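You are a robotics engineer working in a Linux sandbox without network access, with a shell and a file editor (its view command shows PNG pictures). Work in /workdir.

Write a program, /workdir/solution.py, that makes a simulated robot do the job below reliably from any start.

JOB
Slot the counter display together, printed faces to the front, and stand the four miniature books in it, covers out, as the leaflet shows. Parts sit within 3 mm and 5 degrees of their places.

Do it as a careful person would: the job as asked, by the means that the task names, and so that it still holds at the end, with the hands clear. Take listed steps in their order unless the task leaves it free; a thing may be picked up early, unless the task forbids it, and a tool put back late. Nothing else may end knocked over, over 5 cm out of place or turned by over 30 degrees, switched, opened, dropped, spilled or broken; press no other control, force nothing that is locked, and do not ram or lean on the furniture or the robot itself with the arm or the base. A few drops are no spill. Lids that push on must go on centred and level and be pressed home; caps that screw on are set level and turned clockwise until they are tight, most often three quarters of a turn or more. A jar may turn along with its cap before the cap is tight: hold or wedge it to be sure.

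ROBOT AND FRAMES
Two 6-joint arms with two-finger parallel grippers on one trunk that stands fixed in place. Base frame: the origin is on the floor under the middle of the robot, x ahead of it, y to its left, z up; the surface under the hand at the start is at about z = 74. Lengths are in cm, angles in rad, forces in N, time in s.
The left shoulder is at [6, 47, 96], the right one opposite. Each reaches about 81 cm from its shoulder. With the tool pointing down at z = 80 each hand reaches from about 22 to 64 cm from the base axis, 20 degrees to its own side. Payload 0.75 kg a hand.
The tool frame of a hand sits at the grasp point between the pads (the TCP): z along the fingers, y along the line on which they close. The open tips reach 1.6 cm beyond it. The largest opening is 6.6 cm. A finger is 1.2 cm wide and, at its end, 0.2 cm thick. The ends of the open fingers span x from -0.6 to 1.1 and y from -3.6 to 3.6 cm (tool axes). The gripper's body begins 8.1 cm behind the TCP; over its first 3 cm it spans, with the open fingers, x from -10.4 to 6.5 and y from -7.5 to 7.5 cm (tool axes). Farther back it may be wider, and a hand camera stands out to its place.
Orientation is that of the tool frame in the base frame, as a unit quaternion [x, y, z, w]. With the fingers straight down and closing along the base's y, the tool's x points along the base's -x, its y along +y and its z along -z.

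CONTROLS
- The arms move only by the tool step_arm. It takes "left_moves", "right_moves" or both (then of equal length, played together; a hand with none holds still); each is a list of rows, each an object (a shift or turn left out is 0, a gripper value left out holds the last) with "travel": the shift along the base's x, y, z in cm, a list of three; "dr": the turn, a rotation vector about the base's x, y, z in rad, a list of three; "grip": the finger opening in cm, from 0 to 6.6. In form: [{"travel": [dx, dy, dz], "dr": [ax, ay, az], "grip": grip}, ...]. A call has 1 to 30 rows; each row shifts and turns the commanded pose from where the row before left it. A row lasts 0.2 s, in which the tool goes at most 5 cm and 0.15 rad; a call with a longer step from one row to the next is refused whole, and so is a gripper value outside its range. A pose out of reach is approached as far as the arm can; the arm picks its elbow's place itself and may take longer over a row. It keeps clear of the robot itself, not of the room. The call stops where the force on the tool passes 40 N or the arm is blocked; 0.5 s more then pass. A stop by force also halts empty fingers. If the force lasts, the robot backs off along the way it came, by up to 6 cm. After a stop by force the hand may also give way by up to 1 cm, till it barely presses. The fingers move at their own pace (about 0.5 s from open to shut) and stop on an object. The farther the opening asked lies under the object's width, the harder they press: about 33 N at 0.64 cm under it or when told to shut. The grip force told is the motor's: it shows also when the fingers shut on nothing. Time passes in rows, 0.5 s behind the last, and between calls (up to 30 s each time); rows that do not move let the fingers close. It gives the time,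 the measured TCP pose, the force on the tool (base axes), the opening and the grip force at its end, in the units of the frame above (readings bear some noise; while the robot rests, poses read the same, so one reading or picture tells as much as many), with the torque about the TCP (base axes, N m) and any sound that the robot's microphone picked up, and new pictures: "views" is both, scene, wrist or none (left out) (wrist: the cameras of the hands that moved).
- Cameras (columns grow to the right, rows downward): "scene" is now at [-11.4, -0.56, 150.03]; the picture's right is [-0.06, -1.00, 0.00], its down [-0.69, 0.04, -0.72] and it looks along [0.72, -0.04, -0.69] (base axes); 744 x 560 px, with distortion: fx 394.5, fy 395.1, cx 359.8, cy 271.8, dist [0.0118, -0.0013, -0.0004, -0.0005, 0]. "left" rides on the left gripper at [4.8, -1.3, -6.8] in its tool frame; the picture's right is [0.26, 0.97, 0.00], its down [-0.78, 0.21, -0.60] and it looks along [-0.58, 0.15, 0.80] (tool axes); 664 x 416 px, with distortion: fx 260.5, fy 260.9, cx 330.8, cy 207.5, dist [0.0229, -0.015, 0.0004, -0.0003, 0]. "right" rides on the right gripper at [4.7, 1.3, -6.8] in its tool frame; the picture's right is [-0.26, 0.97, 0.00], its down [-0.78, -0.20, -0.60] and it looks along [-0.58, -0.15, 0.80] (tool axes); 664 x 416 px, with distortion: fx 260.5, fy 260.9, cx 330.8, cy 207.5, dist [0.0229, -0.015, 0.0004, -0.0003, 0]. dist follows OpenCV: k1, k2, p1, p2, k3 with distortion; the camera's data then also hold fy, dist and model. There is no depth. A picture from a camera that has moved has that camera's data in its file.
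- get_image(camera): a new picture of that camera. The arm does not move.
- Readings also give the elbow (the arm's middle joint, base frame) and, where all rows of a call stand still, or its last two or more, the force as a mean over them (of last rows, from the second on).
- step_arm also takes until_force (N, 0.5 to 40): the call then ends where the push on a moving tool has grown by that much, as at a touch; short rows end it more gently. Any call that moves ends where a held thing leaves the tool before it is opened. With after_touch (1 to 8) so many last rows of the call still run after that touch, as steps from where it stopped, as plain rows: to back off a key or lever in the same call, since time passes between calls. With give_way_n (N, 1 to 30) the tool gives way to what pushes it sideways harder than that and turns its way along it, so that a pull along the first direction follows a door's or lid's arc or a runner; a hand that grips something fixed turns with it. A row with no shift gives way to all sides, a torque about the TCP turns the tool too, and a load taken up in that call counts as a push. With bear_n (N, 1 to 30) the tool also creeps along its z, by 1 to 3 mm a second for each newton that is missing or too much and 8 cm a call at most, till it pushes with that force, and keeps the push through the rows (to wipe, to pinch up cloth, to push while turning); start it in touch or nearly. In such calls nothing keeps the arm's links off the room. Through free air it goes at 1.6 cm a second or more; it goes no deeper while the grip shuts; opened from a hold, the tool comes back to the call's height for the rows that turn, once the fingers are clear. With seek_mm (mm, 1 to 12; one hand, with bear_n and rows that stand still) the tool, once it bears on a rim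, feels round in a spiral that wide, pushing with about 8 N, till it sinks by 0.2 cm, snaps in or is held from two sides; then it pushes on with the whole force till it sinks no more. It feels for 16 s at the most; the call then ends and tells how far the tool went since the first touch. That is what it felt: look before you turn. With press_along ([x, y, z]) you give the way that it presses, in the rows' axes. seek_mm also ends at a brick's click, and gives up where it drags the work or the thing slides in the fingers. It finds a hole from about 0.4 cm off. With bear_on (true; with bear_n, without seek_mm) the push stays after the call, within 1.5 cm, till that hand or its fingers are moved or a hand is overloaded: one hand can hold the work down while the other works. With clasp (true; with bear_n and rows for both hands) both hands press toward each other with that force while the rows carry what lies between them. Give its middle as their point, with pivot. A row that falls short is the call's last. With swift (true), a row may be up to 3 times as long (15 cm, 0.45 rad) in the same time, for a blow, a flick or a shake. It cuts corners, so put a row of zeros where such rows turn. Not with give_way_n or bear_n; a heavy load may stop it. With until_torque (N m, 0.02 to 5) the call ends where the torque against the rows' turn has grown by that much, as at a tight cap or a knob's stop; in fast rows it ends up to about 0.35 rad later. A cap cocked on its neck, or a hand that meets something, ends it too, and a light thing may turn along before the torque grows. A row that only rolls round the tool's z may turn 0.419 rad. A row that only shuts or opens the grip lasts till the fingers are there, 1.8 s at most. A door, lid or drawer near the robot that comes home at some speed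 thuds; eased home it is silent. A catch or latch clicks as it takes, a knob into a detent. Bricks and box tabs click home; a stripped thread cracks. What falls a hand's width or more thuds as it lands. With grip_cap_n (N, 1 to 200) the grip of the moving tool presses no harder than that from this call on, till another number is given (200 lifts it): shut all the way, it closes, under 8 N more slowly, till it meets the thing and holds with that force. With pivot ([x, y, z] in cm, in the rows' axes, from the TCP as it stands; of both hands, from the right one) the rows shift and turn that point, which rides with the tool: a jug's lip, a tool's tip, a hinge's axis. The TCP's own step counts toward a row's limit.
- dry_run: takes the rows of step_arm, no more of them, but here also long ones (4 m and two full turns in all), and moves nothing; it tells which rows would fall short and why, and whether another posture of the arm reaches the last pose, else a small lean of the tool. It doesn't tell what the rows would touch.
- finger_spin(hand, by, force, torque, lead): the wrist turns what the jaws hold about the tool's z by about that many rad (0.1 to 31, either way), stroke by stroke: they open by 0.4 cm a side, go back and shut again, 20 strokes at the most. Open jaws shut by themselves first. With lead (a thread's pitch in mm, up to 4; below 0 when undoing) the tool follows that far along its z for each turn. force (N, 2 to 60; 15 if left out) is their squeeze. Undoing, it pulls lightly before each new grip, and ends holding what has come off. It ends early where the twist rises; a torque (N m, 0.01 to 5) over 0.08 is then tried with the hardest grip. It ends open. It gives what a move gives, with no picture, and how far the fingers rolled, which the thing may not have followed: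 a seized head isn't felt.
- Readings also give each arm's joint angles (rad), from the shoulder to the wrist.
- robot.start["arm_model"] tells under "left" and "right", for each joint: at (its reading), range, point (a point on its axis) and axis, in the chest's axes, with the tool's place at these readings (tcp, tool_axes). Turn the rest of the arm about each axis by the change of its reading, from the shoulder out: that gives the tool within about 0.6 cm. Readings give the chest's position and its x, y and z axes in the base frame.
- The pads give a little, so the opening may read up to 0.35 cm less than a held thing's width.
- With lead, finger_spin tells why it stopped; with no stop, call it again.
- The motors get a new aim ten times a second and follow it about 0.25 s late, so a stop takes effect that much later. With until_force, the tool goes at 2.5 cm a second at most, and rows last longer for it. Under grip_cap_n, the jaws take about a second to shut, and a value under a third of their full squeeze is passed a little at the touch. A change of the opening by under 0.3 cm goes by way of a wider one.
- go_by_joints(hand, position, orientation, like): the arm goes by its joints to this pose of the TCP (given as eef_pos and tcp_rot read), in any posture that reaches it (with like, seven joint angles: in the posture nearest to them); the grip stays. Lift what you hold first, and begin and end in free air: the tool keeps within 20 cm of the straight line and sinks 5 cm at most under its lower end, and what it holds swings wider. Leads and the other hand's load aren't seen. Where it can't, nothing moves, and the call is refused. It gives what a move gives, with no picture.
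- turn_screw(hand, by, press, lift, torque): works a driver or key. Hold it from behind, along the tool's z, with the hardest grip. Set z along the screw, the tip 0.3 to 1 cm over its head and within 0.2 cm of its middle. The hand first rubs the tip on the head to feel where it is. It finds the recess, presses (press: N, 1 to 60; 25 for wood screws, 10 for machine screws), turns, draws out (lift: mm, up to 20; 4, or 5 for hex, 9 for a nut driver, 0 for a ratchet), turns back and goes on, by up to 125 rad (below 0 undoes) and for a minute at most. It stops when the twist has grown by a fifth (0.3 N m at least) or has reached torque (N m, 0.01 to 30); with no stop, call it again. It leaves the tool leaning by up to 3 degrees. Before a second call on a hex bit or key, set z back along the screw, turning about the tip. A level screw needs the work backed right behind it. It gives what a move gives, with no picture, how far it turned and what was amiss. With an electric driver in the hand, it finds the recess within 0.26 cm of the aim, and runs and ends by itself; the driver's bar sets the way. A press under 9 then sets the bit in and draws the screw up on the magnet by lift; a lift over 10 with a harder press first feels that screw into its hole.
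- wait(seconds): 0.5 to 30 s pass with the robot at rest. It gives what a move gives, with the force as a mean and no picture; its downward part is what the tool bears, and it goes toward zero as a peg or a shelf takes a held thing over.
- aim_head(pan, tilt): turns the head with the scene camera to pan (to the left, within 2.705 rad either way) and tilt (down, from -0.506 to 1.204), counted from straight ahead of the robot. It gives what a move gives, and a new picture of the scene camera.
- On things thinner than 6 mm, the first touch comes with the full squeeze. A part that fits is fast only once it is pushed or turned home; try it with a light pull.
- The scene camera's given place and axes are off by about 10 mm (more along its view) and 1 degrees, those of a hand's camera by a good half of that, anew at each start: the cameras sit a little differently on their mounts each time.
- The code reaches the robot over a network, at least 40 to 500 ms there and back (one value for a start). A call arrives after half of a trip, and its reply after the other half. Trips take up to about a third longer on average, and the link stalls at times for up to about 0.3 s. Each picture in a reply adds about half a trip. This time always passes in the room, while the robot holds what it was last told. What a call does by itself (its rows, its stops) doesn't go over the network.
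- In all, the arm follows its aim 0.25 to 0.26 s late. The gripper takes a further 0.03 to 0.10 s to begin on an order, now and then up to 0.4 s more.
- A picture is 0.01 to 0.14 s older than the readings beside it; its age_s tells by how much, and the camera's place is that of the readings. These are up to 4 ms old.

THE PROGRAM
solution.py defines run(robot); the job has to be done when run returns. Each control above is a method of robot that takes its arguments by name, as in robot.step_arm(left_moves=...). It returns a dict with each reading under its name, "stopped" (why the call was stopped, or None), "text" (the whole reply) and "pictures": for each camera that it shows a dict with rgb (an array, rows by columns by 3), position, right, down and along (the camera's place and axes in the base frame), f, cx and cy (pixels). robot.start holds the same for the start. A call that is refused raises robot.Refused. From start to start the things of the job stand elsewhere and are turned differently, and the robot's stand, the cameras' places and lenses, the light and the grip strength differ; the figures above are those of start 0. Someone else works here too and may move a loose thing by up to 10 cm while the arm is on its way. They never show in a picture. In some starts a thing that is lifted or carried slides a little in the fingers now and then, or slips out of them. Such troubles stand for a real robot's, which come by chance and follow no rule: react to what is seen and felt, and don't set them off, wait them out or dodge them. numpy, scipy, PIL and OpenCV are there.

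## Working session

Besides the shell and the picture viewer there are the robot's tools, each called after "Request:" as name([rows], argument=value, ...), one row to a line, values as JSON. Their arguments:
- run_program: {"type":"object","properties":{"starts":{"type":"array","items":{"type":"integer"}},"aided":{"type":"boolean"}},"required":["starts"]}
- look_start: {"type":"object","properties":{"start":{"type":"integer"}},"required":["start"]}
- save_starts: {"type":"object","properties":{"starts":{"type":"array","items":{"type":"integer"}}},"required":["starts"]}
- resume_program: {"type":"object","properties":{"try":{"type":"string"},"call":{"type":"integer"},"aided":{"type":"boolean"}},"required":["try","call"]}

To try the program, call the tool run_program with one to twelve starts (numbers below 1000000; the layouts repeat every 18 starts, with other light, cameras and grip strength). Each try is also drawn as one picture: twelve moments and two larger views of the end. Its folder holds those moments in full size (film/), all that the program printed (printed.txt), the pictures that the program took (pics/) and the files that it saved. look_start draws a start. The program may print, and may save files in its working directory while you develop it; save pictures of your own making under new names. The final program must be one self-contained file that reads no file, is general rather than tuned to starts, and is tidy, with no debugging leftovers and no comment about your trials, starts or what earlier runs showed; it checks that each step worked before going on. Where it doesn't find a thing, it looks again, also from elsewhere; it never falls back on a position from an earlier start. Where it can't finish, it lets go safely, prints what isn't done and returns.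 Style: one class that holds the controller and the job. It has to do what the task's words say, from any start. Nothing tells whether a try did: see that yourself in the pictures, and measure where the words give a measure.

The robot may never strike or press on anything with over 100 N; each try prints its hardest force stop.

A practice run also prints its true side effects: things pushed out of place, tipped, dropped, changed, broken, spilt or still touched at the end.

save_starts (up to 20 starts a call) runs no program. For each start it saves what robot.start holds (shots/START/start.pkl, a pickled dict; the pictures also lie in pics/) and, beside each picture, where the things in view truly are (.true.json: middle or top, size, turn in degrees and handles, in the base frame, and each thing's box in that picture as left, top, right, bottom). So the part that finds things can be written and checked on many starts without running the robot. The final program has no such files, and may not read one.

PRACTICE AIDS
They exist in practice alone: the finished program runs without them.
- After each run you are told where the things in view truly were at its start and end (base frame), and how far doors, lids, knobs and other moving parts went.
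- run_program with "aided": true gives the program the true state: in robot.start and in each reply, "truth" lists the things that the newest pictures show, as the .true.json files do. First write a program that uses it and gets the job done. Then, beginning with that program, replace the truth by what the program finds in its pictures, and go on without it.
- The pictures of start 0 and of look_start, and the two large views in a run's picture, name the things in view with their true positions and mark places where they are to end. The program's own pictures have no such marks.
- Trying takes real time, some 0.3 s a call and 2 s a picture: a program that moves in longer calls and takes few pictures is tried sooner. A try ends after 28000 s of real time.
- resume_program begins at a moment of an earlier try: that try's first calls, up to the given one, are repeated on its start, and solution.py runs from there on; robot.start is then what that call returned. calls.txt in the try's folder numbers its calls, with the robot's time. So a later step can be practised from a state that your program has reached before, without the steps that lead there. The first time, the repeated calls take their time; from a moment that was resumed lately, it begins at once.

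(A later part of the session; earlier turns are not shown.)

```bash
cd /workdir; cat src/a_geom* src/f_plan* src/g_core*
```

```text
"""Slots the counter display together and stands the four books in it.

Lengths are in cm.  A pose is a 4 x 4 matrix.  A part's own axes have x to the
right, y to the back and z up, with the origin under the middle of its foot.
"""
from collections import Counter
from contextlib import suppress
from itertools import product
from types import SimpleNamespace as Record

import cv2
import numpy as np
from scipy.sparse.csgraph import dijkstra
from scipy.spatial.transform import Rotation

TABLE_Z = 74.0
BOARD = 0.8
SPACING = 0.15
DEG = np.pi / 180
HANDS = ("left", "right")
BOOKS = ("red", "green", "yellow", "blue")


# ---------------------------------------------------------------- poses

def shift(x=0.0, y=0.0, z=0.0):
    return twist([x, y, z, 0, 0, 0])


def turn(x=0.0, y=0.0, z=0.0):
    """The pose of a rotation vector that is given in degrees."""
    return twist([0, 0, 0, x * DEG, y * DEG, z * DEG])


def twist(six):
    pose = np.eye(4)
    pose[:3, :3] = cv2.Rodrigues(np.array(six[3:], float))[0]
    pose[:3, 3] = six[:3]
    return pose


def rotvec(matrix):
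    return Rotation.from_matrix(matrix[:3, :3]).as_rotvec()


def untwist(pose):
    return np.concatenate([pose[:3, 3], rotvec(pose)])


def inverse(pose):
    back = np.eye(4)
    back[:3, :3] = pose[:3, :3].T
    back[:3, 3] = -pose[:3, 3] @ pose[:3, :3]
    return back


def carry(pose, points):
    return np.asarray(points, float) @ pose[:3, :3].T + pose[:3, 3]


def yaw_of(pose):
    return np.arctan2(pose[1, 0], pose[0, 0]) / DEG


def wrap(degrees):
    return (degrees + 180) % 360 - 180


def spread(x, y, z, about_x, about_y, about_z):
    """Standard deviations of a pose, given in cm and degrees."""
    return np.array([x, y, z, about_x * DEG, about_y * DEG, about_z * DEG])


# ---------------------------------------------------------------- shapes

# Log brightness (facing up), redness and blueness, relative to the table.
PAINTS = {
    "table": (0.0, 0.0, 0.0), "room": (-0.6, 0.0, 0.0),
    "plinth": (-0.57, 0.16, 0.31), "bevel": (-0.75, 0.16, 0.31), "slot": (-1.3, 0.15, 0.3),
    "violet": (-0.2, 0.25, 0.25), "pink": (0.05, 0.37, 0.17), "teal": (-0.33, -0.54, 0.28),
    "gold": (-0.17, 0.22, -0.95), "wood": (-0.78, 0.25, -0.35), "rim": (0.05, 0.12, 0.08),
    "step": (0.2, 0.04, 0.1), "clip": (0.05, 0.03, -0.02), "pages": (0.13, 0.07, -0.16),
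    "plain": (0.25, 0.04, -0.03), "dot": (0.1, 0.05, -0.05), "spot": (-0.25, 0.15, 0.3),
    "red": (-0.82, 0.92, -0.65), "green": (-0.5, -0.38, -0.15),
    "yellow": (-0.25, 0.18, -1.1), "blue": (-0.55, -0.29, 0.55),
}
SHADE = 0.55
LIGHT = 0.35


def tone(paint, up):
    """The colour to expect of a face whose normal has this upward part."""
    return np.array(PAINTS[paint]) - [SHADE * (1 - max(up, -0.3)), 0, 0]


def prism(outline, front, back, paints):
    """An anticlockwise outline in x and z, drawn out from y = front to back.

    paints are those of the front and of the back, and a function that gives
    the paint of the wall between two points of the outline."""
    outline = [tuple(point) for point in outline]
    sides = list(zip(outline, outline[1:] + outline[:1]))
    faces, edges = [], []
    cuts = sorted({x for x, _ in outline})
    for a, b in zip(cuts, cuts[1:]):
        spans = [np.interp([a, b], *zip(*sorted(side))) for side in sides
                 if min(side)[0] <= a and max(side)[0] >= b]
        low, high = sorted(spans, key=sum)
        strip = [(a, low[0]), (b, low[1]), (b, high[1]), (a, high[0])]
        faces.append(([(x, front, z) for x, z in strip], paints[0]))
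        faces.append(([(x, back, z) for x, z in strip[::-1]], paints[1]))
    for p, q in sides:
        wall = [(p[0], front, p[1]), (p[0], back, p[1]), (q[0], back, q[1]), (q[0], front, q[1])]
        faces.append((wall, paints[2](p, q)))
        edges += [(wall[0], wall[3]), (wall[1], wall[2]), (wall[0], wall[1])]
    return faces, edges


def block(xs, ys, zs, paint, front=None, left=None):
    outline = [(xs[0], zs[0]), (xs[1], zs[0]), (xs[1], zs[1]), (xs[0], zs[1])]
    walls = lambda p, q: left if left and p[0] == q[0] == xs[0] else paint
    return prism(outline, *ys, (front or paint, front or paint, walls))


def card(outline, paint, back=None):
    return prism(outline, -0.15, 0.15, (paint, back or paint, lambda p, q: "rim"))


def solid(pieces, boxes=None, dots=(), dot_paints=None, marks=None):
    """Faces for casting rays, points along the edges for fitting, boxes to keep clear of.

    marks are spots, their normal and two paints: they show the first paint,
    and the spots that lie opposite show the second."""
    quads = np.array([quad for faces, _ in pieces for quad, _ in faces], float)
    normals = np.cross(quads[:, 2] - quads[:, 0], quads[:, 3] - quads[:, 1])
    areas = np.linalg.norm(normals, axis=1) / 2
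    points, ways, order, line = [], [], [], []
    for number, (a, b) in enumerate(np.array([e for _, edges in pieces for e in edges], float)):
        length = np.linalg.norm(b - a)
        count = int(max(1, length // SPACING))
        points.append(a + np.outer((np.arange(count) + 0.5) / count, b - a))
        ways.append(np.tile((b - a) / length, (count, 1)))
        order.append(np.arange(count) - count // 2)
        line.append(np.full(count, number))
    printed = sum(map(len, points))
    angles = np.arange(16) * np.pi / 8
    for x, z in dots:
        points.append(np.c_[x + 0.55 * np.cos(angles), np.full(16, -0.151), z + 0.55 * np.sin(angles)])
        ways.append(np.c_[-np.sin(angles), np.zeros(16), np.cos(angles)])
        order.append(np.arange(16))
        line.append(np.full(16, len(line)))
    points, order = np.vstack(points), np.concatenate(order)
    printed = np.arange(len(points)) >= printed
    low, high = quads.min((0, 1)), quads.max((0, 1))
    return Record(
        quads=quads, normals=normals / (2 * areas[:, None]), areas=areas,
        paints=np.array([PAINTS[paint] for faces, _ in pieces for _, paint in faces]),
        points=points, ways=np.vstack(ways), order=order, line=np.concatenate(line),
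        printed=printed, dot_paints=dot_paints, marks=marks, low=low, high=high,
        boxes=np.array(boxes or [(low, high)], float), rim=points[(order % 8 == 0) & ~printed])


def cross_panel(height, slot, paint, rows, dot):
    outline = [(-9, 0)]
    for x in (-7.5, 7.5):
        outline += [(x - 0.33, 0), (x - 0.18, 0.15), (x - 0.18, slot),
                    (x + 0.18, slot), (x + 0.18, 0.15), (x + 0.33, 0)]
    outline += [(9, 0), (9, height - 0.4), (8.6, height), (-8.6, height), (-9, height - 0.4)]
    dots = [(x, height - 1.6 - 3 * row) for x in np.linspace(-6.5, 6.5, 7) for row in range(rows)]
    return solid([card(outline, paint, "plain")], dots=dots, dot_paints=(dot, paint))


def make_shapes():
    groove = [(-10, 0), (10, 0), (10, 2)]
    for x in (7.5, -7.5):
        groove += [(x + 0.33, 2), (x + 0.18, 1.85), (x + 0.18, 0.6),
                   (x - 0.18, 0.6), (x - 0.18, 1.85), (x - 0.33, 2)]
    groove.append((-10, 2))
    walls = lambda p, q: ("plinth" if {p[1], q[1]} <= {0, 2} else "bevel" if 2 in (p[1], q[1]) else "slot")
    side = [(-5.8, 0), (5.8, 0), (6, 0.2), (6, 15.2), (5.8, 15.4), (4.15, 15.4), (3.98, 15.23),
            (3.98, 9.9), (3.62, 9.9), (3.62, 15.23), (3.45, 15.4), (-0.45, 9.35), (-0.62, 9.18),
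            (-0.62, 5.95), (-0.98, 5.95), (-0.98, 9.18), (-1.15, 9.35), (-4.2, 5.0), (-4.37, 4.83),
            (-4.37, 3.2), (-4.73, 3.2), (-4.73, 4.83), (-4.9, 5.0), (-6, 5.0), (-6, 0.2)]
    sign = [(-7.5, 2), (7.5, 2), (7.5, 6.8), (7.15, 7.65), (6.3, 8), (-6.3, 8), (-7.15, 7.65), (-7.5, 6.8)]

    def rails(x, y, long, gap, top, across=True):
        spans = [(-gap / 2 - 0.4, -gap / 2), (gap / 2, gap / 2 + 0.4)]
        if across:
            return [block((x - long, x + long), (y + a, y + b), (BOARD, top), "wood") for a, b in spans]
        return [block((x + a, x + b), (y - long, y + long), (BOARD, top), "wood") for a, b in spans]

    shapes = {
        "plinth": solid([prism(groove, -6.06, 6.06, ("plinth", "plinth", walls)),
                         block((-10, 10), (-7.3, -6.06), (0, 2), "plinth"),
                         block((-10, 10), (6.06, 7.3), (0, 2), "plinth"),
                         block((-6, 6), (-7.32, -7.3), (0.45, 1.55), "gold")],
                        marks=(corners(np.linspace(-5, 5, 11), [-7.33], [0.85, 1.15]), (0, -1, 0), "gold", "plinth")),
        "step": solid([block((-7.2, 7.2), (-2, 2), (0, 6), "step")]),
        "back": cross_panel(17, 8.5, "pink", 5, "spot"),
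        "middle": cross_panel(8.8, 4.55, "teal", 3, "dot"),
        "lip": cross_panel(3.6, 1.8, "pink", 1, "dot"),
        "header": solid([card(sign, "gold", "plain"),
                         block((-3.5, 3.5), (-0.45, -0.18), (0, 2.8), "clip"),
                         block((-3.5, 3.5), (0.18, 0.45), (0, 2.8), "clip")]),
        "side holder": solid([block((-10, 10), (-13.5, 13.5), (0, BOARD), "wood")]
                             + rails(-3.5, 6, 5, 0.38, 2.2, False) + rails(3.5, 6, 5, 0.38, 2.2, False),
                             [((-10, -13.5, 0), (10, 13.5, BOARD)), ((-4.2, 1, 0), (4.2, 11, 2.2))]),
        "cross holder": solid([block((-10, 10), (-15, 15), (0, BOARD), "wood")]
                              + rails(0, -13, 6, 0.38, 2) + rails(0, 0.5, 2.5, 1.0, 2)
                              + rails(0, 6.8, 6, 0.38, 2) + rails(0, 12.2, 6, 0.38, 2),
                              [((-10, -15, 0), (10, 15, BOARD)), ((-6, -13.7, 0), (6, -12.3, 2)), ((-6, -0.5, 0), (6, 13, 2))]),
    }
    stairs = [((x, -0.15, 0), (6, 0.15, z)) for x, z in
              ((-6, 5), (-4.2, 6.4), (-3.2, 7.9), (-2.2, 9.4), (-0.45, 10.9), (0.5, 12.4), (1.5, 13.9), (2.5, 15.4))]
    shapes["left side"] = shapes["right side"] = solid([card(side, "violet")], stairs)
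    for book in BOOKS:
        spine = corners([-2.81], [-0.5, 0, 0.5], np.linspace(1, 7.2, 8))
        shapes[book] = solid([block((-2.8, 2.8), (-1.1, 1.1), (0, 8.2), "pages", book, book)],
                             marks=(spine, (-1, 0, 0), book, "pages"))
    return shapes


def finger_points(gap, sign):
    """The corners of a finger's blade and of its root, in the tool's axes."""
    blade = [(0.78, 0, 1.73), (-0.2, 0, 1.73), (0.78, 0.22, 1.73), (-0.2, 0.22, 1.73),
             (1.64, 0.43, -2.5), (1.64, 2.03, -2.5), (-1.73, 0.43, -2.5), (-1.73, 2.03, -2.5)]
    root = [(x, y, z) for x, z in ((1.7, -2.5), (2.75, -3.5), (2.95, -4.6), (2.7, -6.2), (2.0, -8.1),
                                   (-1.73, -2.5), (-2.64, -5), (-2.64, -8.1))
            for y in (0.43 - 0.1 * (z + 2.5), 2.2 - 0.25 * max(z + 2.5, -3))]
    return [(np.array(part) + [0, gap / 2, 0]) * [1, sign, 1] for part in (blade, root)]


def finger_shape(gap):
    """The three edges of each finger that its own camera sees in outline."""
    lines = [((0.78, 0, 1.735), (-0.197, 0, 1.735), 0.25, 0.75, 5),
             ((-0.197, 0, 1.735), (-2.638, 0.68, -5), 0.06, 0.8, 20),
             ((0.781, 0.216, 1.735), (1.642, 2.035, -2.5), 0.06, 0.8, 20)]
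    points, ways, inner = [], [], []
    for sign in (1, -1):
        for a, b, first, last, count in lines:
            along = np.linspace(first, last, count)[:, None]
            spots = (np.add(a, along * np.subtract(b, a)) + [0, gap / 2, 0]) * [1, sign, 1]
            points.append(spots)
            ways.append(np.tile(np.subtract(b, a) * [1, sign, 1], (count, 1)))
            inner.append(np.c_[np.full(count, 0.2), np.full(count, sign * (gap / 2 + 0.4)), spots[:, 2] - 0.6])
    line = np.concatenate([np.full(len(spots), number) for number, spots in enumerate(points)])
    return np.vstack(points), np.vstack(ways), np.vstack(inner), line


def corners(xs, ys, zs):
    return np.array([(x, y, z) for x in xs for y in ys for z in zs], float)


HAND_BOXES = np.array([[(-2.4, -7.5, -11.2), (2.4, 7.5, -8.1)],
                       [(-3, -3.5, -22), (3, 3.5, -11)],
                       [(-10.6, -2.3, -15.5), (-3, 2.3, -9.8)],
                       [(2.4, -2.5, -9.0), (6.5, 2.5, -6.5)]])


# ---------------------------------------------------------------- the display

DOWN = turn(y=180)
TIP = 1.73
SIDES = ("left side", "right side")
CROSSES = ("back", "middle", "lip")
CARDS = SIDES + CROSSES + ("header",)
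HOLDERS = ("cross holder", "side holder")
STANDS = HOLDERS + ("plinth",)
RANGES = {"cross holder": (-60, 0), "side holder": (-5, 52), "plinth": (-40, 40)}
ORDER = SIDES + ("step",) + CROSSES + ("header",) + BOOKS

# Where the cards wait, in their holder's axes.
RACKS = {
    "left side": ("side holder", shift(3.5, 6, BOARD) @ turn(z=90)),
    "right side": ("side holder", shift(-3.5, 6, BOARD) @ turn(z=90)),
    "lip": ("cross holder", shift(0, -13, BOARD)),
    "header": ("cross holder", shift(0, 0.5, BOARD)),
    "middle": ("cross holder", shift(0, 6.8, BOARD)),
    "back": ("cross holder", shift(0, 12.2, BOARD)),
}
SHELF = shift(0, -6.5, BOARD)

# Where the leaflet puts each part, in the plinth's axes.
SEATS = {
    "left side": shift(-7.5, 0, 0.6) @ turn(z=90), "right side": shift(7.5, 0, 0.6) @ turn(z=90),
    "step": shift(0, 1.5, 2), "back": shift(0, 3.8, 2), "middle": shift(0, -0.8, 2), "lip": shift(0, -4.58, 2),
    "header": shift(0, 3.8, 17),
    "red": shift(-3.6, 1.5, 8), "green": shift(3.6, 1.5, 8),
    "yellow": shift(-3.6, -2.67, 2), "blue": shift(3.6, -2.67, 2),
}

# The heights over its seat at which each part comes to a narrow place.
GATES = {"left side": (1.4,), "right side": (1.4,), "step": (14.0,),
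         "back": (14.0, 8.5, 5.45), "middle": (7.95, 6.0, 4.55, 3.4), "lip": (3.6, 1.8),
         "header": (2.0,), "red": (2.8,), "green": (2.8,), "yellow": (3.6,), "blue": (3.6,)}

# How closely each part is lined up before it goes in, along and across.
SLACKS = {**dict.fromkeys(SIDES, (0.13, 0.08)), "step": (0.1, 0.12), **dict.fromkeys(CROSSES, (0.11, 0.09)),
          "header": (0.15, 0.07), **dict.fromkeys(BOOKS, (0.15, 0.2))}

# How high over its seat a part may be let go, where the hand has no room lower down.
DROPS = {"middle": 1.5}

# The fingers' opening for taking each part, and for letting it go.
OPENINGS = {**dict.fromkeys(CARDS, (2.2, 1.2)), **dict.fromkeys(SIDES, (2.2, 2.2)),
            **dict.fromkeys(BOOKS, (6.6, 6.35)), "step": (6.2, 5.0)}
APPROACH = 5.0
LIFT = shift(z=2.8)
WORK_YAW = -135
SUPPORT = 9.0

# How far poses may be off before a picture is looked at.
HAND_DOUBT = spread(0.25, 0.25, 0.25, 0.6, 0.6, 0.6)
STAND_DOUBT = spread(0.35, 0.35, 0.01, 0.03, 0.03, 1.3)
SMALL_DOUBT = spread(0.4, 0.4, 0.02, 0.1, 0.1, 4)
RACK_DOUBT = spread(0.3, 0.06, 0.02, 2.5, 0.1, 0.5)
SEAT_DOUBT = spread(0.01, 0.01, 0.01, 0.3, 0.05, 0.05)
NUDGE_DOUBT = spread(0.05, 0.05, 0.01, 0.05, 0.05, 0.7)
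LEANING_DOUBT = spread(0.03, 0.02, 0.02, 1.5, 0.1, 0.1)
LANDING_DOUBT = spread(0.12, 0.05, 0.7, 1.5, 1.0, 0.3)
HOLD_DOUBT = spread(0.25, 0.05, 0.25, 1.5, 2.5, 1.5)
CLAMP_DOUBT = spread(0.25, 0.02, 0.25, 0.5, 2.5, 0.5)


def pinch(tip, tilt, flip, lean=0.0, across=0.0):
    """The tool's pose on a part, with the fingertips at tip.
< truncated lines 327-586 >
... -2.5), (1.7, wide + 1.5, TIP)), ((-2.7, -wide - 3, -8.1), (3, wide + 3, -2.5))]
        boxes = [(tool, *np.array(box)) for box in [*HAND_BOXES, *fingers]] + limb_boxes(hand.arm, angles)
        if hand.held:
            part = tool @ inverse(self.pose(hand.name)) @ self.pose(hand.held)
            boxes.append((part, self.shapes[hand.held].low, self.shapes[hand.held].high))
        return boxes

    def room_along(self, hand, angles, boxes):
        """How near the hand, its load and its forearm come to the boxes at each row of angles."""
        tools, parts = self.tool_at(hand, angles), [HAND_SKIN, finger_skin(hand.gap)]
        if hand.held:
            parts.append(carry(inverse(self.pose(hand.name)) @ self.pose(hand.held), self.shapes[hand.held].rim))
        return np.minimum.reduce([clearance(tools, points, boxes) for points in parts] + [forearm_room(hand.arm, angles, boxes)])

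    def stops(self, hand, angles):
        """Joint angles around these, mostly higher and nearer to the shoulder, that a route may go by."""
        tool = self.tool_at(hand, angles)[0]
        home = np.append(hand.arm.points[1, :2] - tool[:2, 3], 0)
        home /= np.linalg.norm(home)
        moves = [[0, 0, up] + home * back for up, back in ((4, 0), (9, 0), (15, 0), (5, 4), (10, 5), (15, 7), (20, 12), (8, 12))]
        moves += [-tool[:3, 2] * back for back in (4, 9)]
        poses = [shift(*move) @ tool for move in moves]
        for six in np.random.default_rng(self.setbacks).standard_normal((50, 6)) * spread(7, 7, 6, 15, 15, 20):
            poses.append(displaced(tool, six + np.append(4 * home + [0, 0, 10], [0, 0, 0])))
        angles, room = self.angles_for(hand, poses)
        return angles[room > 1.5]

    def route(self, hand, goal):
        """A path of joint angles to the goal that keeps clear of everything, or None."""
        boxes = self.boxes(self.things()) + self.arm_boxes(self.other(hand)) + BODY
        ends = np.array([hand.angles, goal])
        tight, spots = self.room_along(hand, ends, boxes), self.tool_at(hand, ends)[:, :3, 3]

        def clear(angles):
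            away = np.linalg.norm(self.tool_at(hand, angles)[:, None, :3, 3] - spots, axis=2)
            return self.room_along(hand, angles, boxes) >= np.minimum((tight - 0.25 + 0.2 * away).min(1), 2.4)

        if tight[1] < 0.2:
            return None
        nodes = np.vstack([self.stops(hand, ends[0]), self.stops(hand, goal), [0.3, -0.35, 1.5, 0, 1.5, ends[:, 5].mean()]])
        nodes = np.vstack([ends, nodes[clear(nodes)]])
        lengths = np.linalg.norm((nodes[:, None] - nodes) * [4, 4, 3, 1, 1.5, 1], axis=2) + 0.15
        checked = np.zeros(lengths.shape, bool)
        for _ in range(500):
            onward, way = dijkstra(lengths, indices=1, return_predecessors=True)[1], [0]
            while way[-1] > 1 or len(way) == 1:
                way.append(onward[way[-1]])
            if way[-1] < 0:
                break
            legs = list(zip(way, way[1:]))
            for a, b in sorted(legs, key=min):
                checked[a, b] = checked[a, b] or clear(joint_line(hand.arm, nodes[a], nodes[b], 1.5)).all()
                if not checked[a, b]:
                    lengths[a, b] = lengths[b, a] = 0
                    break
            else:
                return np.vstack([joint_line(hand.arm, nodes[a], nodes[b], 2.4 if hand.held else 3.6) for a, b in legs])
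        return None

    def travel(self, hand, pose, gap=None, make_room=True):
        """Takes the tool to a pose through free air.  The other hand gives way if it has to."""
        angles, room = self.angles_for(hand, pose)
        if room[0] < 0:
            raise RuntimeError(f"the {hand.name} hand cannot reach")
        path = self.route(hand, angles[0])
        if path is None and make_room and not self.other(hand).held:
            self.park(self.other(hand), False)
            path = self.route(hand, angles[0])
        if path is None:
            raise RuntimeError(f"the {hand.name} hand finds no free way")
        meant = path[-1] + hand.sag
        self.play(hand, path, gap)
        self.reckon_aim(hand, meant - hand.angles)

    def park(self, hand, make_room=True):
        """Takes a hand out to the side, from where it looks at the table's middle."""
        pose = shift(32, 38 * hand.side, 101) @ turn(z=-62 * hand.side) @ turn(y=-33) @ DOWN
        if np.abs(difference(pose, self.pose(hand.name))[:3]).max() > 2:
            self.travel(hand, pose, OPEN, make_room)

    # ------------------------------------------------------------ looking

    def mask(self, view, camera, own=None, tools=None):
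        """Marks where the robot hides things in a view."""
        hulls = []
        for hand in self.hands.values():
            tool, angles = (tools or {}).get(hand.name, (self.pose(hand.name), hand.angles))
            hulls += [carry(tool, part) for sign in (1, -1) for part in finger_points(hand.gap, sign)]
            if hand.name != own:
                hulls += [box_corners(box) for box in [(tool, *box) for box in HAND_BOXES] + limb_boxes(hand.arm, angles)]
        view.hidden = cv2.dilate(hull_mask(view, [carry(inverse(camera), hull) for hull in hulls]), np.ones((7, 7)))

    def look(self, *cameras):
        views = []
        for camera in cameras:
            picture = self.robot.get_image(camera=camera)["pictures"][camera]
            view = develop(picture)
            view.front = self.front
            if camera == "scene":
                view.camera, view.aside = camera, 1.5
                self.frames.setdefault(camera, frame(camera_pose(picture)))
            else:
                view.camera, view.aside, view.gap = camera + " eye", 2.0, self.hands[camera].gap
            self.mask(view, self.pose(view.camera), camera)
            self.lenses[camera] = Record(size=view.size, focal=view.focal, centre=view.centre, dist=view.dist)
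            views.append(view)
        return views

    def doubt(self, name):
        """How far a thing may be from where it was last seen.  The sides are free to lean till the back ties them."""
        parent = self.frames[name].parent
        if name in [hand.held for hand in self.hands.values()]:
            return HOLD_DOUBT if name in CARDS else CLAMP_DOUBT
        if name in self.done:
            return NUDGE_DOUBT if name not in CARDS else SEAT_DOUBT if "back" in self.done else LEANING_DOUBT
        if name in CARDS and parent:
            return RACK_DOUBT if parent in HOLDERS else LANDING_DOUBT
        return STAND_DOUBT if name in STANDS else SMALL_DOUBT

    def borne_out(self, name, result):
        """Whether a fit found enough of a thing's edges.  A card may also be vouched for by what it stands in."""
        parent = self.frames[name].parent
        need = (0.36 if name in CARDS or parent else 0.4 if name == "plinth" else 0.5) * 0.9 ** min(self.setbacks, 3)
        group = [other for other in self.group(parent) if other in result.count] if parent in STANDS else [name]
        together = np.average([result.share[other] for other in group], weights=[result.count[other] + 1 for other in group])
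        return result.count[name] >= 10 and result.share[name] >= (0.6 * need if name in CARDS and together > 0.45 else need)

    def refit(self, views, names, others=(), scale=1.0):
        """Fits the hands that took the views, and these things, to the pictures, and tells which things show.

        The others only help to place the cameras.  Where the first of the things
        is not borne out, nothing is changed."""
        free, held = {}, [hand.held for hand in self.hands.values()]
        for view in views:
            if view.camera == "scene":
                free["scene"] = HAND_DOUBT / 2
            else:
                free[self.frames[view.camera].parent] = HAND_DOUBT
        cameras, movers = list(free), {name: self.frames[name].parent if name in held else name for name in [*names, *others]}
        for name in sorted(movers, key=lambda name: len(lineage(self.frames, name))):
            free[movers[name]] = self.doubt(name) * (1 if name in self.done or name in CARDS and name not in held else scale)
        before = {name: self.frames[name].pose for name in free}
        result = fit(self.frames, views, list(movers), free)
        result.shown = [name for name in movers if self.borne_out(name, result)]
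        kept = cameras + [movers[name] for name in names if name in result.shown or name in STANDS] if names[0] in result.shown else []
        votes = {name: [facing_vote(self.frames, view, name) for view in views] for name in result.shown
                 if kept and name in self.votes and self.frames[name].parent is None and not (name == "plinth" and self.done)}
        for name in free:
            if name not in kept:
                self.frames[name].pose = before[name]
            elif name in HANDS:
                self.learn_offsets(self.hands[name], result.sigma[name])
        for name in self.done if kept else ():
            if name in CARDS and result.count.get(name, 0) >= 60:
                (self.gone.add if result.share[name] < 0.16 else self.gone.discard)(name)
        for name, cast_votes in votes.items():
            self.votes[name] += np.dot(cast_votes, np.abs(cast_votes))
            if self.votes[name] < 0:
                self.frames[name].pose = self.frames[name].pose @ turn(z=180)
                self.votes[name] *= -1
        return result

    def group(self, name):
        """A thing and all that stands in it."""
        return [name] + [other for other, part in self.frames.items() if part.parent == name]

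    def ground(self, spots, *but):
        """The height of the table, or of a holder's board, at these spots."""
        heights = np.full(len(spots), TABLE_Z)
        for holder in HOLDERS:
            if holder in self.frames and holder not in but:
                inside = np.abs(carry(inverse(self.pose(holder)), spots))[:, :2] < self.shapes[holder].high[:2]
                heights[inside.all(1)] += BOARD
        return heights

    def find(self, name, views, xs=(24, 68), ys=(-60, 52)):
        """Searches the views for a thing that stands upright, and tells whether it is there."""
        self.frames.setdefault(name, frame(np.eye(4), None, self.shapes[name]))
        for card, (holder, pose) in RACKS.items():
            if holder == name:
                self.frames.setdefault(card, frame(pose, holder, self.shapes[card]))
        group = self.group(name)
        pieces = [(self.shapes[part], inverse(self.pose(name)) @ self.pose(part)) for part in group]
        yaws = np.arange(-130, -49, 5) if name in HOLDERS else np.arange(0, 180 if len(group) == 1 and name not in BOOKS else 360, 12)
        found = search(self.frames, views, pieces, np.array([turn(z=yaw) for yaw in yaws]), xs, ys,
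                       lambda spots: self.ground(spots, name))
        boxes = self.boxes([other for other in self.things(*group) if other in RACKS])
        first, best = {part: self.frames[part].pose for part in group}, (0.55, None)
        for match, pose in found:
            if match < 0.6 * found[0][0] or clearance(shift(z=0.5) @ pose, self.shapes[name].rim, boxes)[0] < 0:
                continue
            self.frames[name].pose = pose
            free = {part: self.doubt(part) * (2.5 if part == name else 1) for part in group}
            free[name][2:5] = 0
            result = fit(self.frames, views, group, free)
            merit = result.share[name] + 0.5 * match
            if result.count[name] >= 8 and merit > best[0]:
                best = merit, {part: self.frames[part].pose for part in group}
            for part in group:
                self.frames[part].pose = first[part]
        for part, pose in (best[1] or {}).items():
            self.frames[part].pose = pose
        if name in self.votes and len(group) == 1:
            self.votes[name] = 0.0
        return best[1] is not None

    def share_seen(self, hand, angles, points):
        """What share of the points a hand's camera would see at these joint angles."""
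        tool, lens = self.tool_at(hand, angles)[0], self.lenses[hand.name]
        camera = tool @ self.frames[hand.eye].pose
        self.mask(lens, camera, hand.name, {hand.name: (tool, angles)})
        seen = carry(inverse(camera), points)
        bodies = [(self.frames[name].shape, inverse(camera) @ self.pose(name)) for name in self.things()]
        pixels = project(lens, seen)
        return np.mean(within(lens, pixels, 12) & (lookup(lens.hidden, pixels[:, None])[:, 0] == 0)
                       & (cast(bodies, camera, seen / seen[:, 2:])[0] > seen[:, 2] - 1))

    def watch(self, hand, points, azimuth, elevation=38, distance=23, busy=()):
        """Takes a hand to where its camera sees these points, as nearly as may be from the given side.

        busy are joint angles that the other arm is going to pass through."""
        other, eye, middle = self.other(hand), self.frames[hand.eye].pose, np.mean(points, 0)
        sight = eye[:3, :3] @ [0, -0.16, 0.987]
        upright = np.eye(4)
        upright[:3, :3] = Rotation.align_vectors([[0, 0, -1], [0, 1, 0]], [sight, [0, 1, 0]], [100, 1])[0].as_matrix()
        ways = np.array(list(product(range(-100, 101, 20), (-12, 0, 12, 24), range(-160, 161, 40), (0, 4, 9, 15))))
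        costs = np.abs(ways) @ [1 / 22, 1 / 12, 1 / 90, 1 / 5]
        poses = np.tile(shift(*middle), (len(ways), 1, 1))
        poses[:, :3, :3] = Rotation.from_euler("ZYZ", ways[:, :3] + [azimuth + 180, elevation - 90, 0], degrees=True).as_matrix()
        poses = poses @ upright
        poses[:, :3, 3] -= np.einsum("nij,nj->ni", poses[:, :3, :3], eye[:3, 3] + np.outer(distance + ways[:, 3], sight))
        angles, room = self.angles_for(hand, poses)
        fixed = self.boxes(self.things()) + BODY
        moving = [box for row in [other.angles, *busy] for box in self.arm_boxes(other, row)] if len(busy) else []
        order = np.array([number for number in np.argsort(costs) if room[number] > 1.5], int)
        best, least, tried = None, np.inf, 0
        for chosen in np.array_split(order, len(order) // 30 + 1):
            if not len(chosen) or costs[chosen[0]] > least or tried > 30:
                break
            free = np.minimum(self.room_along(hand, angles[chosen], fixed) + 0.5, self.room_along(hand, angles[chosen], moving))
            for number in chosen[free > 3]:
                if costs[number] < least:
                    tried += 1
                    cost = costs[number] + 7 * (1 - self.share_seen(hand, angles[number], points))
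                    if cost < least:
                        best, least = poses[number], cost
        if best is None:
            raise RuntimeError(f"the {hand.name} hand finds no place to look from")
        if np.abs(difference(best, self.pose(hand.name)) * [1, 1, 1, 20, 20, 20]).max() > 2:
            self.travel(hand, best, OPEN)
```

```bash
cd /workdir; sed -n 68,200p src/f_plan.py; sed -n 1,192p src/g_core.py
```

```text
def pinch(tip, tilt, flip, lean=0.0, across=0.0):
    """The tool's pose on a part, with the fingertips at tip.

    The fingers close along the part's y, turned by across about z.  tilt takes
    the hand to the side in the fingers' plane, and lean takes it out of that plane."""
    return shift(*tip) @ turn(z=across) @ turn(x=lean) @ turn(y=tilt) @ DOWN @ turn(z=180 * flip) @ shift(z=-TIP)


def grasps(name, shape, tilts=(25, 30, 35, 45, 55), sink=1.25):
    """The ways to hold a part, each with its cost, the tool's pose for taking it and that for carrying it.

    tilts and sink are those of the fingers on a book.  A card that is taken with
    a lean straightens up between the fingers."""
    top = shape.high[2]
    if name in SIDES:
        ways = [(abs(tilt) / 25, (3.2 - tilt / 80, 0, 11.2), tilt, 0, 0) for tilt in range(-50, 11, 10)]
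    elif name in BOOKS:
        ways = [(abs(tilt - tilts[2]) / 20, (0, 0, top - sink), tilt, 0, -90) for tilt in tilts]
    elif name == "step":
        ways = [(tilt / 25 + abs(x) / 3 + 2.3 - depth, (x, 0, top - depth), tilt, 0, 0)
                for tilt in (0, 10, 20, 30) for x in (2, 0, -2, -4) for depth in (2.3, 1.6)]
    else:
        ways = [(tilt / 30 + abs(x) / 3 + lean / 3, (x, 0, top - (2.2 if top > 10 and lean < 6 else 1.4)), tilt, lean, 0)
                for tilt in (0, 10, 20, 30, 45, 60) for x in (0, -3, 3, 6) for lean in ((0, 5, 10, 15) if top > 8 else (0,))]
    return sorted([(cost + flip / 3, pinch(tip, tilt, flip, lean, across), pinch(tip, tilt, flip, 0, across))
                   for cost, tip, tilt, lean, across in ways for flip in (0, 1)], key=lambda way: way[0])


def finger_skin(gap):
    """Points along the fingers' edges, in the tool's axes."""
    points = []
    for sign in (1, -1):
        blade, root = finger_points(gap, sign)
        share = np.linspace(0, 1, 7)[:, None, None]
        points += [(blade[:4] * (1 - share) + blade[[4, 6, 5, 7]] * share).reshape(-1, 3), root]
    return np.vstack(points)


HAND_SKIN = np.vstack([box_skin(low, high, 2.2) for low, high in HAND_BOXES])


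def clearance(poses, points, boxes, floor=TABLE_Z, most=4.0):
    """For each pose, how near points that ride on it come to the boxes or the floor."""
    poses = np.reshape(poses, (-1, 4, 4))
    middle = (points.min(0) + points.max(0)) / 2
    radius = np.linalg.norm(points - middle, axis=1).max()
    least = np.minimum((poses[:, 2, :3] @ points.T).min(1) + poses[:, 2, 3] - floor, most)
    if not boxes:
        return least
    places, lows, highs = map(np.array, zip(*boxes))
    local = (poses[:, :3] @ np.append(middle, 1) - places[:, None, :3, 3]) @ places[:, :3, :3]
    bounds = np.linalg.norm(local - np.clip(local, lows[:, None], highs[:, None]), axis=2) - radius
    for number in np.argsort(bounds.min(1)):
        near = bounds[number] < least
        if near.any():
            least[near] = np.minimum(least[near], box_distance(poses[near], points, boxes[number]))
    return least


def forearm_room(arm, angles, boxes):
    """For rows of angles, how near the forearm comes to the boxes."""
    return clearance(forward(arm, angles)[1][2], np.linspace(arm.points[2], arm.points[4], 8), boxes, most=7.5) - 3.5


def joint_line(arm, start, end, pace):
    """Joint angles along a straight line in joint space, eased at both ends, its start left out."""
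    poses = forward(arm, np.linspace(start, end, 7))[0]
    steps = np.abs([difference(b, a) for a, b in zip(poses, poses[1:])])
    length = 6 * max(np.linalg.norm(steps[:, :3], axis=1).max(), 28 * np.linalg.norm(steps[:, 3:], axis=1).max())
    count = int(max(length, 20 * np.abs(end - start).max()) / pace) + 3
    speeds = np.minimum(np.minimum(np.arange(count), np.arange(count)[::-1]) * 0.4 + 0.3, 1)
    return start + np.outer(np.cumsum(speeds) / speeds.sum(), end - start)


# ---------------------------------------------------------------- the robot at work

# The least step that each joint makes reliably from rest (rad), and the way (cm) that gets them all sliding.
LEAST_STEP = np.array([1.3, 7, 7, 7, 7, 6]) / 1000
RUN_UP = 1.5
OPEN = 6.6

# The robot's platform and the pedestals of its arms.
BODY = [(np.eye(4), *box) for box in np.array([[(-40, -70, 0), (17.5, 70, 82.5)],
                                               [(-2, 39, 0), (14, 55, 100)], [(-2, -55, 0), (14, -39, 100)]])]


class Assembler:
    """Drives the two arms and does the job.  A step that fails raises RuntimeError."""

    def __init__(self, robot):
        self.robot = robot
        self.shapes = make_shapes()
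        self.frames, self.hands, self.lenses, self.front = {}, {}, {}, 0.0
        self.votes = dict.fromkeys(("plinth",) + BOOKS, 0.0)
        self.done, self.gone, self.tries, self.grasps_used, self.setbacks = [], set(), Counter(), Counter(), 0
        start = robot.start
        for name in HANDS:
            angles = np.array(start[name + "_joint angles"])[MOTORS]
            arm = make_arm(start["arm_model"][name], start["chest position"])
            self.hands[name] = Record(
                name=name, eye=name + " eye", hold=name + " hold", side=1 if name == "left" else -1, arm=arm, held=None, errand=None,
                aim=angles + friction(arm, angles)[0][0], sag=np.zeros(6), repeats=0, offsets=np.zeros(9), rest=np.zeros(6),
                doubt=np.diag(np.append(np.array([0.7, 0.8, 0.9, 1.4, 1.6, 1.8]) * DEG, [0.2] * 3) ** 2))
            read = shift(*start[name + "_eef_pos"])
            read[:3, :3] = Rotation.from_quat(start[name + "_tcp_rot"]).as_matrix()
            self.frames[name] = frame(read)
            self.frames[name + " eye"] = frame(inverse(read) @ camera_pose(start["pictures"][name]), name)
            self.frames[name + " hold"] = frame(np.eye(4), name)
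        self.note(start)

    # ------------------------------------------------------------ where the hands are

    def other(self, hand):
        return self.hands["right" if hand.name == "left" else "left"]

    def note(self, reply):
        """Takes over the readings of a reply."""
        for hand in self.hands.values():
            hand.angles = np.array(reply[hand.name + "_joint angles"])[MOTORS]
            hand.gap = reply[hand.name + "_finger_gap"]
            self.frames[hand.name].pose = self.tool_at(hand, hand.angles)[0]
        return reply

    def pose(self, name):
        return placed(self.frames, name)

    def tool_at(self, hand, angles):
        """Where the tool truly is when the joints read these angles."""
        return displaced(forward(hand.arm, angles + hand.offsets[:6])[0], hand.rest + np.append(hand.offsets[6:], [0] * 3))

    def angles_for(self, hand, poses):
        angles, room = backward(hand.arm, displaced(poses, -hand.rest - np.append(hand.offsets[6:], [0] * 3)))
        return angles - hand.offsets[:6], room

    def learn_offsets(self, hand, sigma):
        """Explains the tool's pose, as a picture gave it, by offsets of the joints and the shoulder."""
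        seen, hand.rest = self.frames[hand.name].pose, np.zeros(6)
        slopes = np.c_[jacobian(hand.arm, hand.angles), np.eye(6, 3)]
        noise = np.diag(spread(0.15, 0.15, 0.15, 0.35, 0.35, 0.35) ** 2 + np.repeat(sigma.reshape(2, 3).max(1), 3) ** 2)
        gain = hand.doubt @ slopes.T @ np.linalg.inv(slopes @ hand.doubt @ slopes.T + noise)
        hand.offsets = hand.offsets + gain @ difference(seen, self.tool_at(hand, hand.angles)[0])
        hand.doubt = 1.03 * (hand.doubt - gain @ slopes @ hand.doubt)
        hand.rest = difference(seen, self.tool_at(hand, hand.angles)[0])

    # ------------------------------------------------------------ moving

    def play(self, hand, path, gap=None, free=True):
        """Takes the joints through these angles, aiming past them by their friction and sag.

        In free air, the sag is learnt anew from where the joints come to rest."""
        path = np.array([hand.angles, *path])
        sags, spans = friction(hand.arm, path)
        slack, run = np.clip((hand.aim - path[0] - sags[0] - hand.sag) / spans[0], -1, 1), np.zeros(6)
        aims = [hand.aim]
        for step, angles, sag, span in zip(np.diff(path, axis=0), path[1:], sags[1:], spans[1:]):
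            run = np.where(step * run < 0, 0, run) + step
            slack = np.clip(slack + step / 0.001, -1, 1) * (run != 0)
            aims.append(angles + sag + hand.sag + slack * span)
        self.send(hand, aims, gap)
        if free:
            hand.repeats = hand.repeats + 1 if np.abs(path[-1] - path[0]).max() < 0.1 else 0
            slid = (np.maximum(np.abs(run), np.abs(path[-1] - path[0])) > LEAST_STEP) & (slack != 0)
            gain = (0.5, 0.8, 0.5, 0.35)[min(hand.repeats, 3)] * slid
            hand.sag = np.clip(hand.sag + gain * (path[-1] - hand.angles), -3 * spans[-1], 3 * spans[-1])

    def reckon_aim(self, hand, lag):
        """Corrects the record of the arm's aim where, in free air, the joints lag by more than sag can explain."""
        span = 1.5 * friction(hand.arm, hand.angles)[1][0]
        sag = np.clip(lag, -span, span)
        hand.aim, hand.sag = hand.aim - lag + sag, np.where(sag == lag, hand.sag, sag)

    def send(self, hand, aims, gap=None):
        poses = forward(hand.arm, aims)[0]
        rows = []
        for six in map(difference, poses[1:], poses):
            count = int(max(np.linalg.norm(six[:3]) / 4.8, np.linalg.norm(six[3:]) / 0.145)) + 1
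            row = {"travel": (six[:3] / count).tolist(), "dr": (six[3:] / count).tolist()}
            rows += [row if gap is None else dict(row, grip=gap)] * count
        hand.aim = aims[-1]
        for first in range(0, len(rows), 30):
            reply = self.note(self.robot.step_arm(**{hand.name + "_moves": rows[first:first + 30]}))
            if why := reply["stopped"] or next((key for key in reply if "out of reach" in key), None):
                hand.aim = self.slack_aim(hand)
                raise RuntimeError(f"the {hand.name} arm was stopped: {why}")

    def set_gap(self, hand, gap):
        self.note(self.robot.step_arm(**{hand.name + "_moves": [{"grip": gap}]}))

    def slack_aim(self, hand):
        """The aim at which the arm stays where it is and presses on nothing."""
        return hand.angles + friction(hand.arm, hand.angles)[0][0] + hand.sag

    def path_for(self, hand, poses):
        angles, room = self.angles_for(hand, poses)
        if room.min() < -0.1 or np.abs(np.diff([hand.angles, *angles], axis=0)).max() > 1.0:
            raise RuntimeError(f"the {hand.name} hand cannot reach")
        return angles

    def slide(self, hand, pose, pace=1.0, gap=None, free=True):
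        """Moves the tool along a straight line, by pace (cm) a row, and ends gently."""
        poses = line(self.pose(hand.name), pose, pace)
        last = poses[-2] if len(poses) > 1 else self.pose(hand.name)
        self.play(hand, self.path_for(hand, [*poses[:-1], displaced(last, 0.7 * difference(pose, last)), pose]), gap, free)

    def stroke(self, hand, start, end, point=(0, 0, TIP), free=True):
        """Draws the tool back to start, and takes it to end at an even pace.

        Only joints that slide all the way stop where they should.  So those with
        little to do are left where they stick, and the others make up for it at
        a point of the tool."""
        plain = self.path_for(hand, [start, *line(start, end, 0.28)])
        slopes = jacobian(hand.arm, plain[-1])
        slopes[:3] += np.cross(slopes[3:].T, end[:3, :3] @ point).T
        slopes *= np.array([1, 1, 0.7, 4, 4, 7])[:, None]
        idle = np.abs(plain[-1] - plain[0]) < 0.0013 * len(plain)
        stuck, path = np.zeros(6, bool), plain
        for joints in ([1, 2, 3, 4, 5], [0]):
            stuck[joints] = (idle & (np.abs(path[-1] - hand.angles) < LEAST_STEP * (1 if free else 1.6)))[joints]
            path = np.where(stuck, hand.angles, plain)
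            live = slopes[:, ~stuck]
            path[:, ~stuck] -= (path - plain) @ slopes.T @ live @ np.linalg.inv(live.T @ live + 60 * np.eye(live.shape[1]))
        back = np.linspace(hand.angles, path[0], 2 + int(np.linalg.norm(difference(start, self.pose(hand.name))[:3]) / 0.8))
        self.play(hand, [*back[1:], *path, *path[-1:].repeat(0 if free else 2, 0)], free=free)

    def wiggle(self, hand, point, radius, sink=0.0):
        """Swings a point of the tool twice round a level circle by the wrist alone, while the arm pushes down."""
        tool = shift(z=-sink) @ forward(hand.arm, hand.aim)[0][0]
        wrist = carry(tool @ inverse(hand.arm.tool), hand.arm.points[4])
        lever = carry(tool, point) - wrist
        phases = np.arange(10) * 2 * np.pi / 5
        turns = np.cross([0, 0, 1], np.c_[np.cos(phases), np.sin(phases), 0 * phases]) * radius / lever[2]
        poses = [shift(*wrist) @ twist([0, 0, 0, *by]) @ shift(*-wrist) @ tool for by in turns]
        self.send(hand, [hand.aim, *backward(hand.arm, poses + [tool] * 3)[0]])

    def miss(self, hand, pose, points, axes):
        """How far points of the tool are from where they would be at this pose, along these axes."""
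        return np.abs((carry(self.pose(hand.name), points) - carry(pose, points)) @ axes[:3, :3]).max(0)

    def settle(self, hand, start, end, slack, points=((0, 0, TIP),), axes=None):
        """Repeats a stroke till it leaves points of the tool within slack of where they belong."""
        for _ in range(4):
            self.stroke(hand, start, end, np.mean(points, 0))
            miss = self.miss(hand, end, points, end if axes is None else axes)
            if np.all(miss <= slack):
                return
        if miss.max() > 0.9:
            raise RuntimeError(f"something is in the {hand.name} hand's way")

    # ------------------------------------------------------------ planning

    def boxes(self, names):
        return [(self.pose(name), low, high) for name in names for low, high in self.frames[name].shape.boxes]

    def things(self, *but):
        """The names of what stands about, apart from what is held."""
        held = [hand.held for hand in self.hands.values()]
        return [name for name, part in self.frames.items() if part.shape and name not in held + list(but)]

    def arm_boxes(self, hand, angles=None):
        angles = hand.angles if angles is None else angles
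        tool, wide = self.tool_at(hand, angles)[0], hand.gap / 2
        fingers = [((-1.7, -wide - 1.5, -2.5), (1.7, wide + 1.5, TIP)), ((-2.7, -wide - 3, -8.1), (3, wide + 3, -2.5))]
        boxes = [(tool, *np.array(box)) for box in [*HAND_BOXES, *fingers]] + limb_boxes(hand.arm, angles)
        if hand.held:
```

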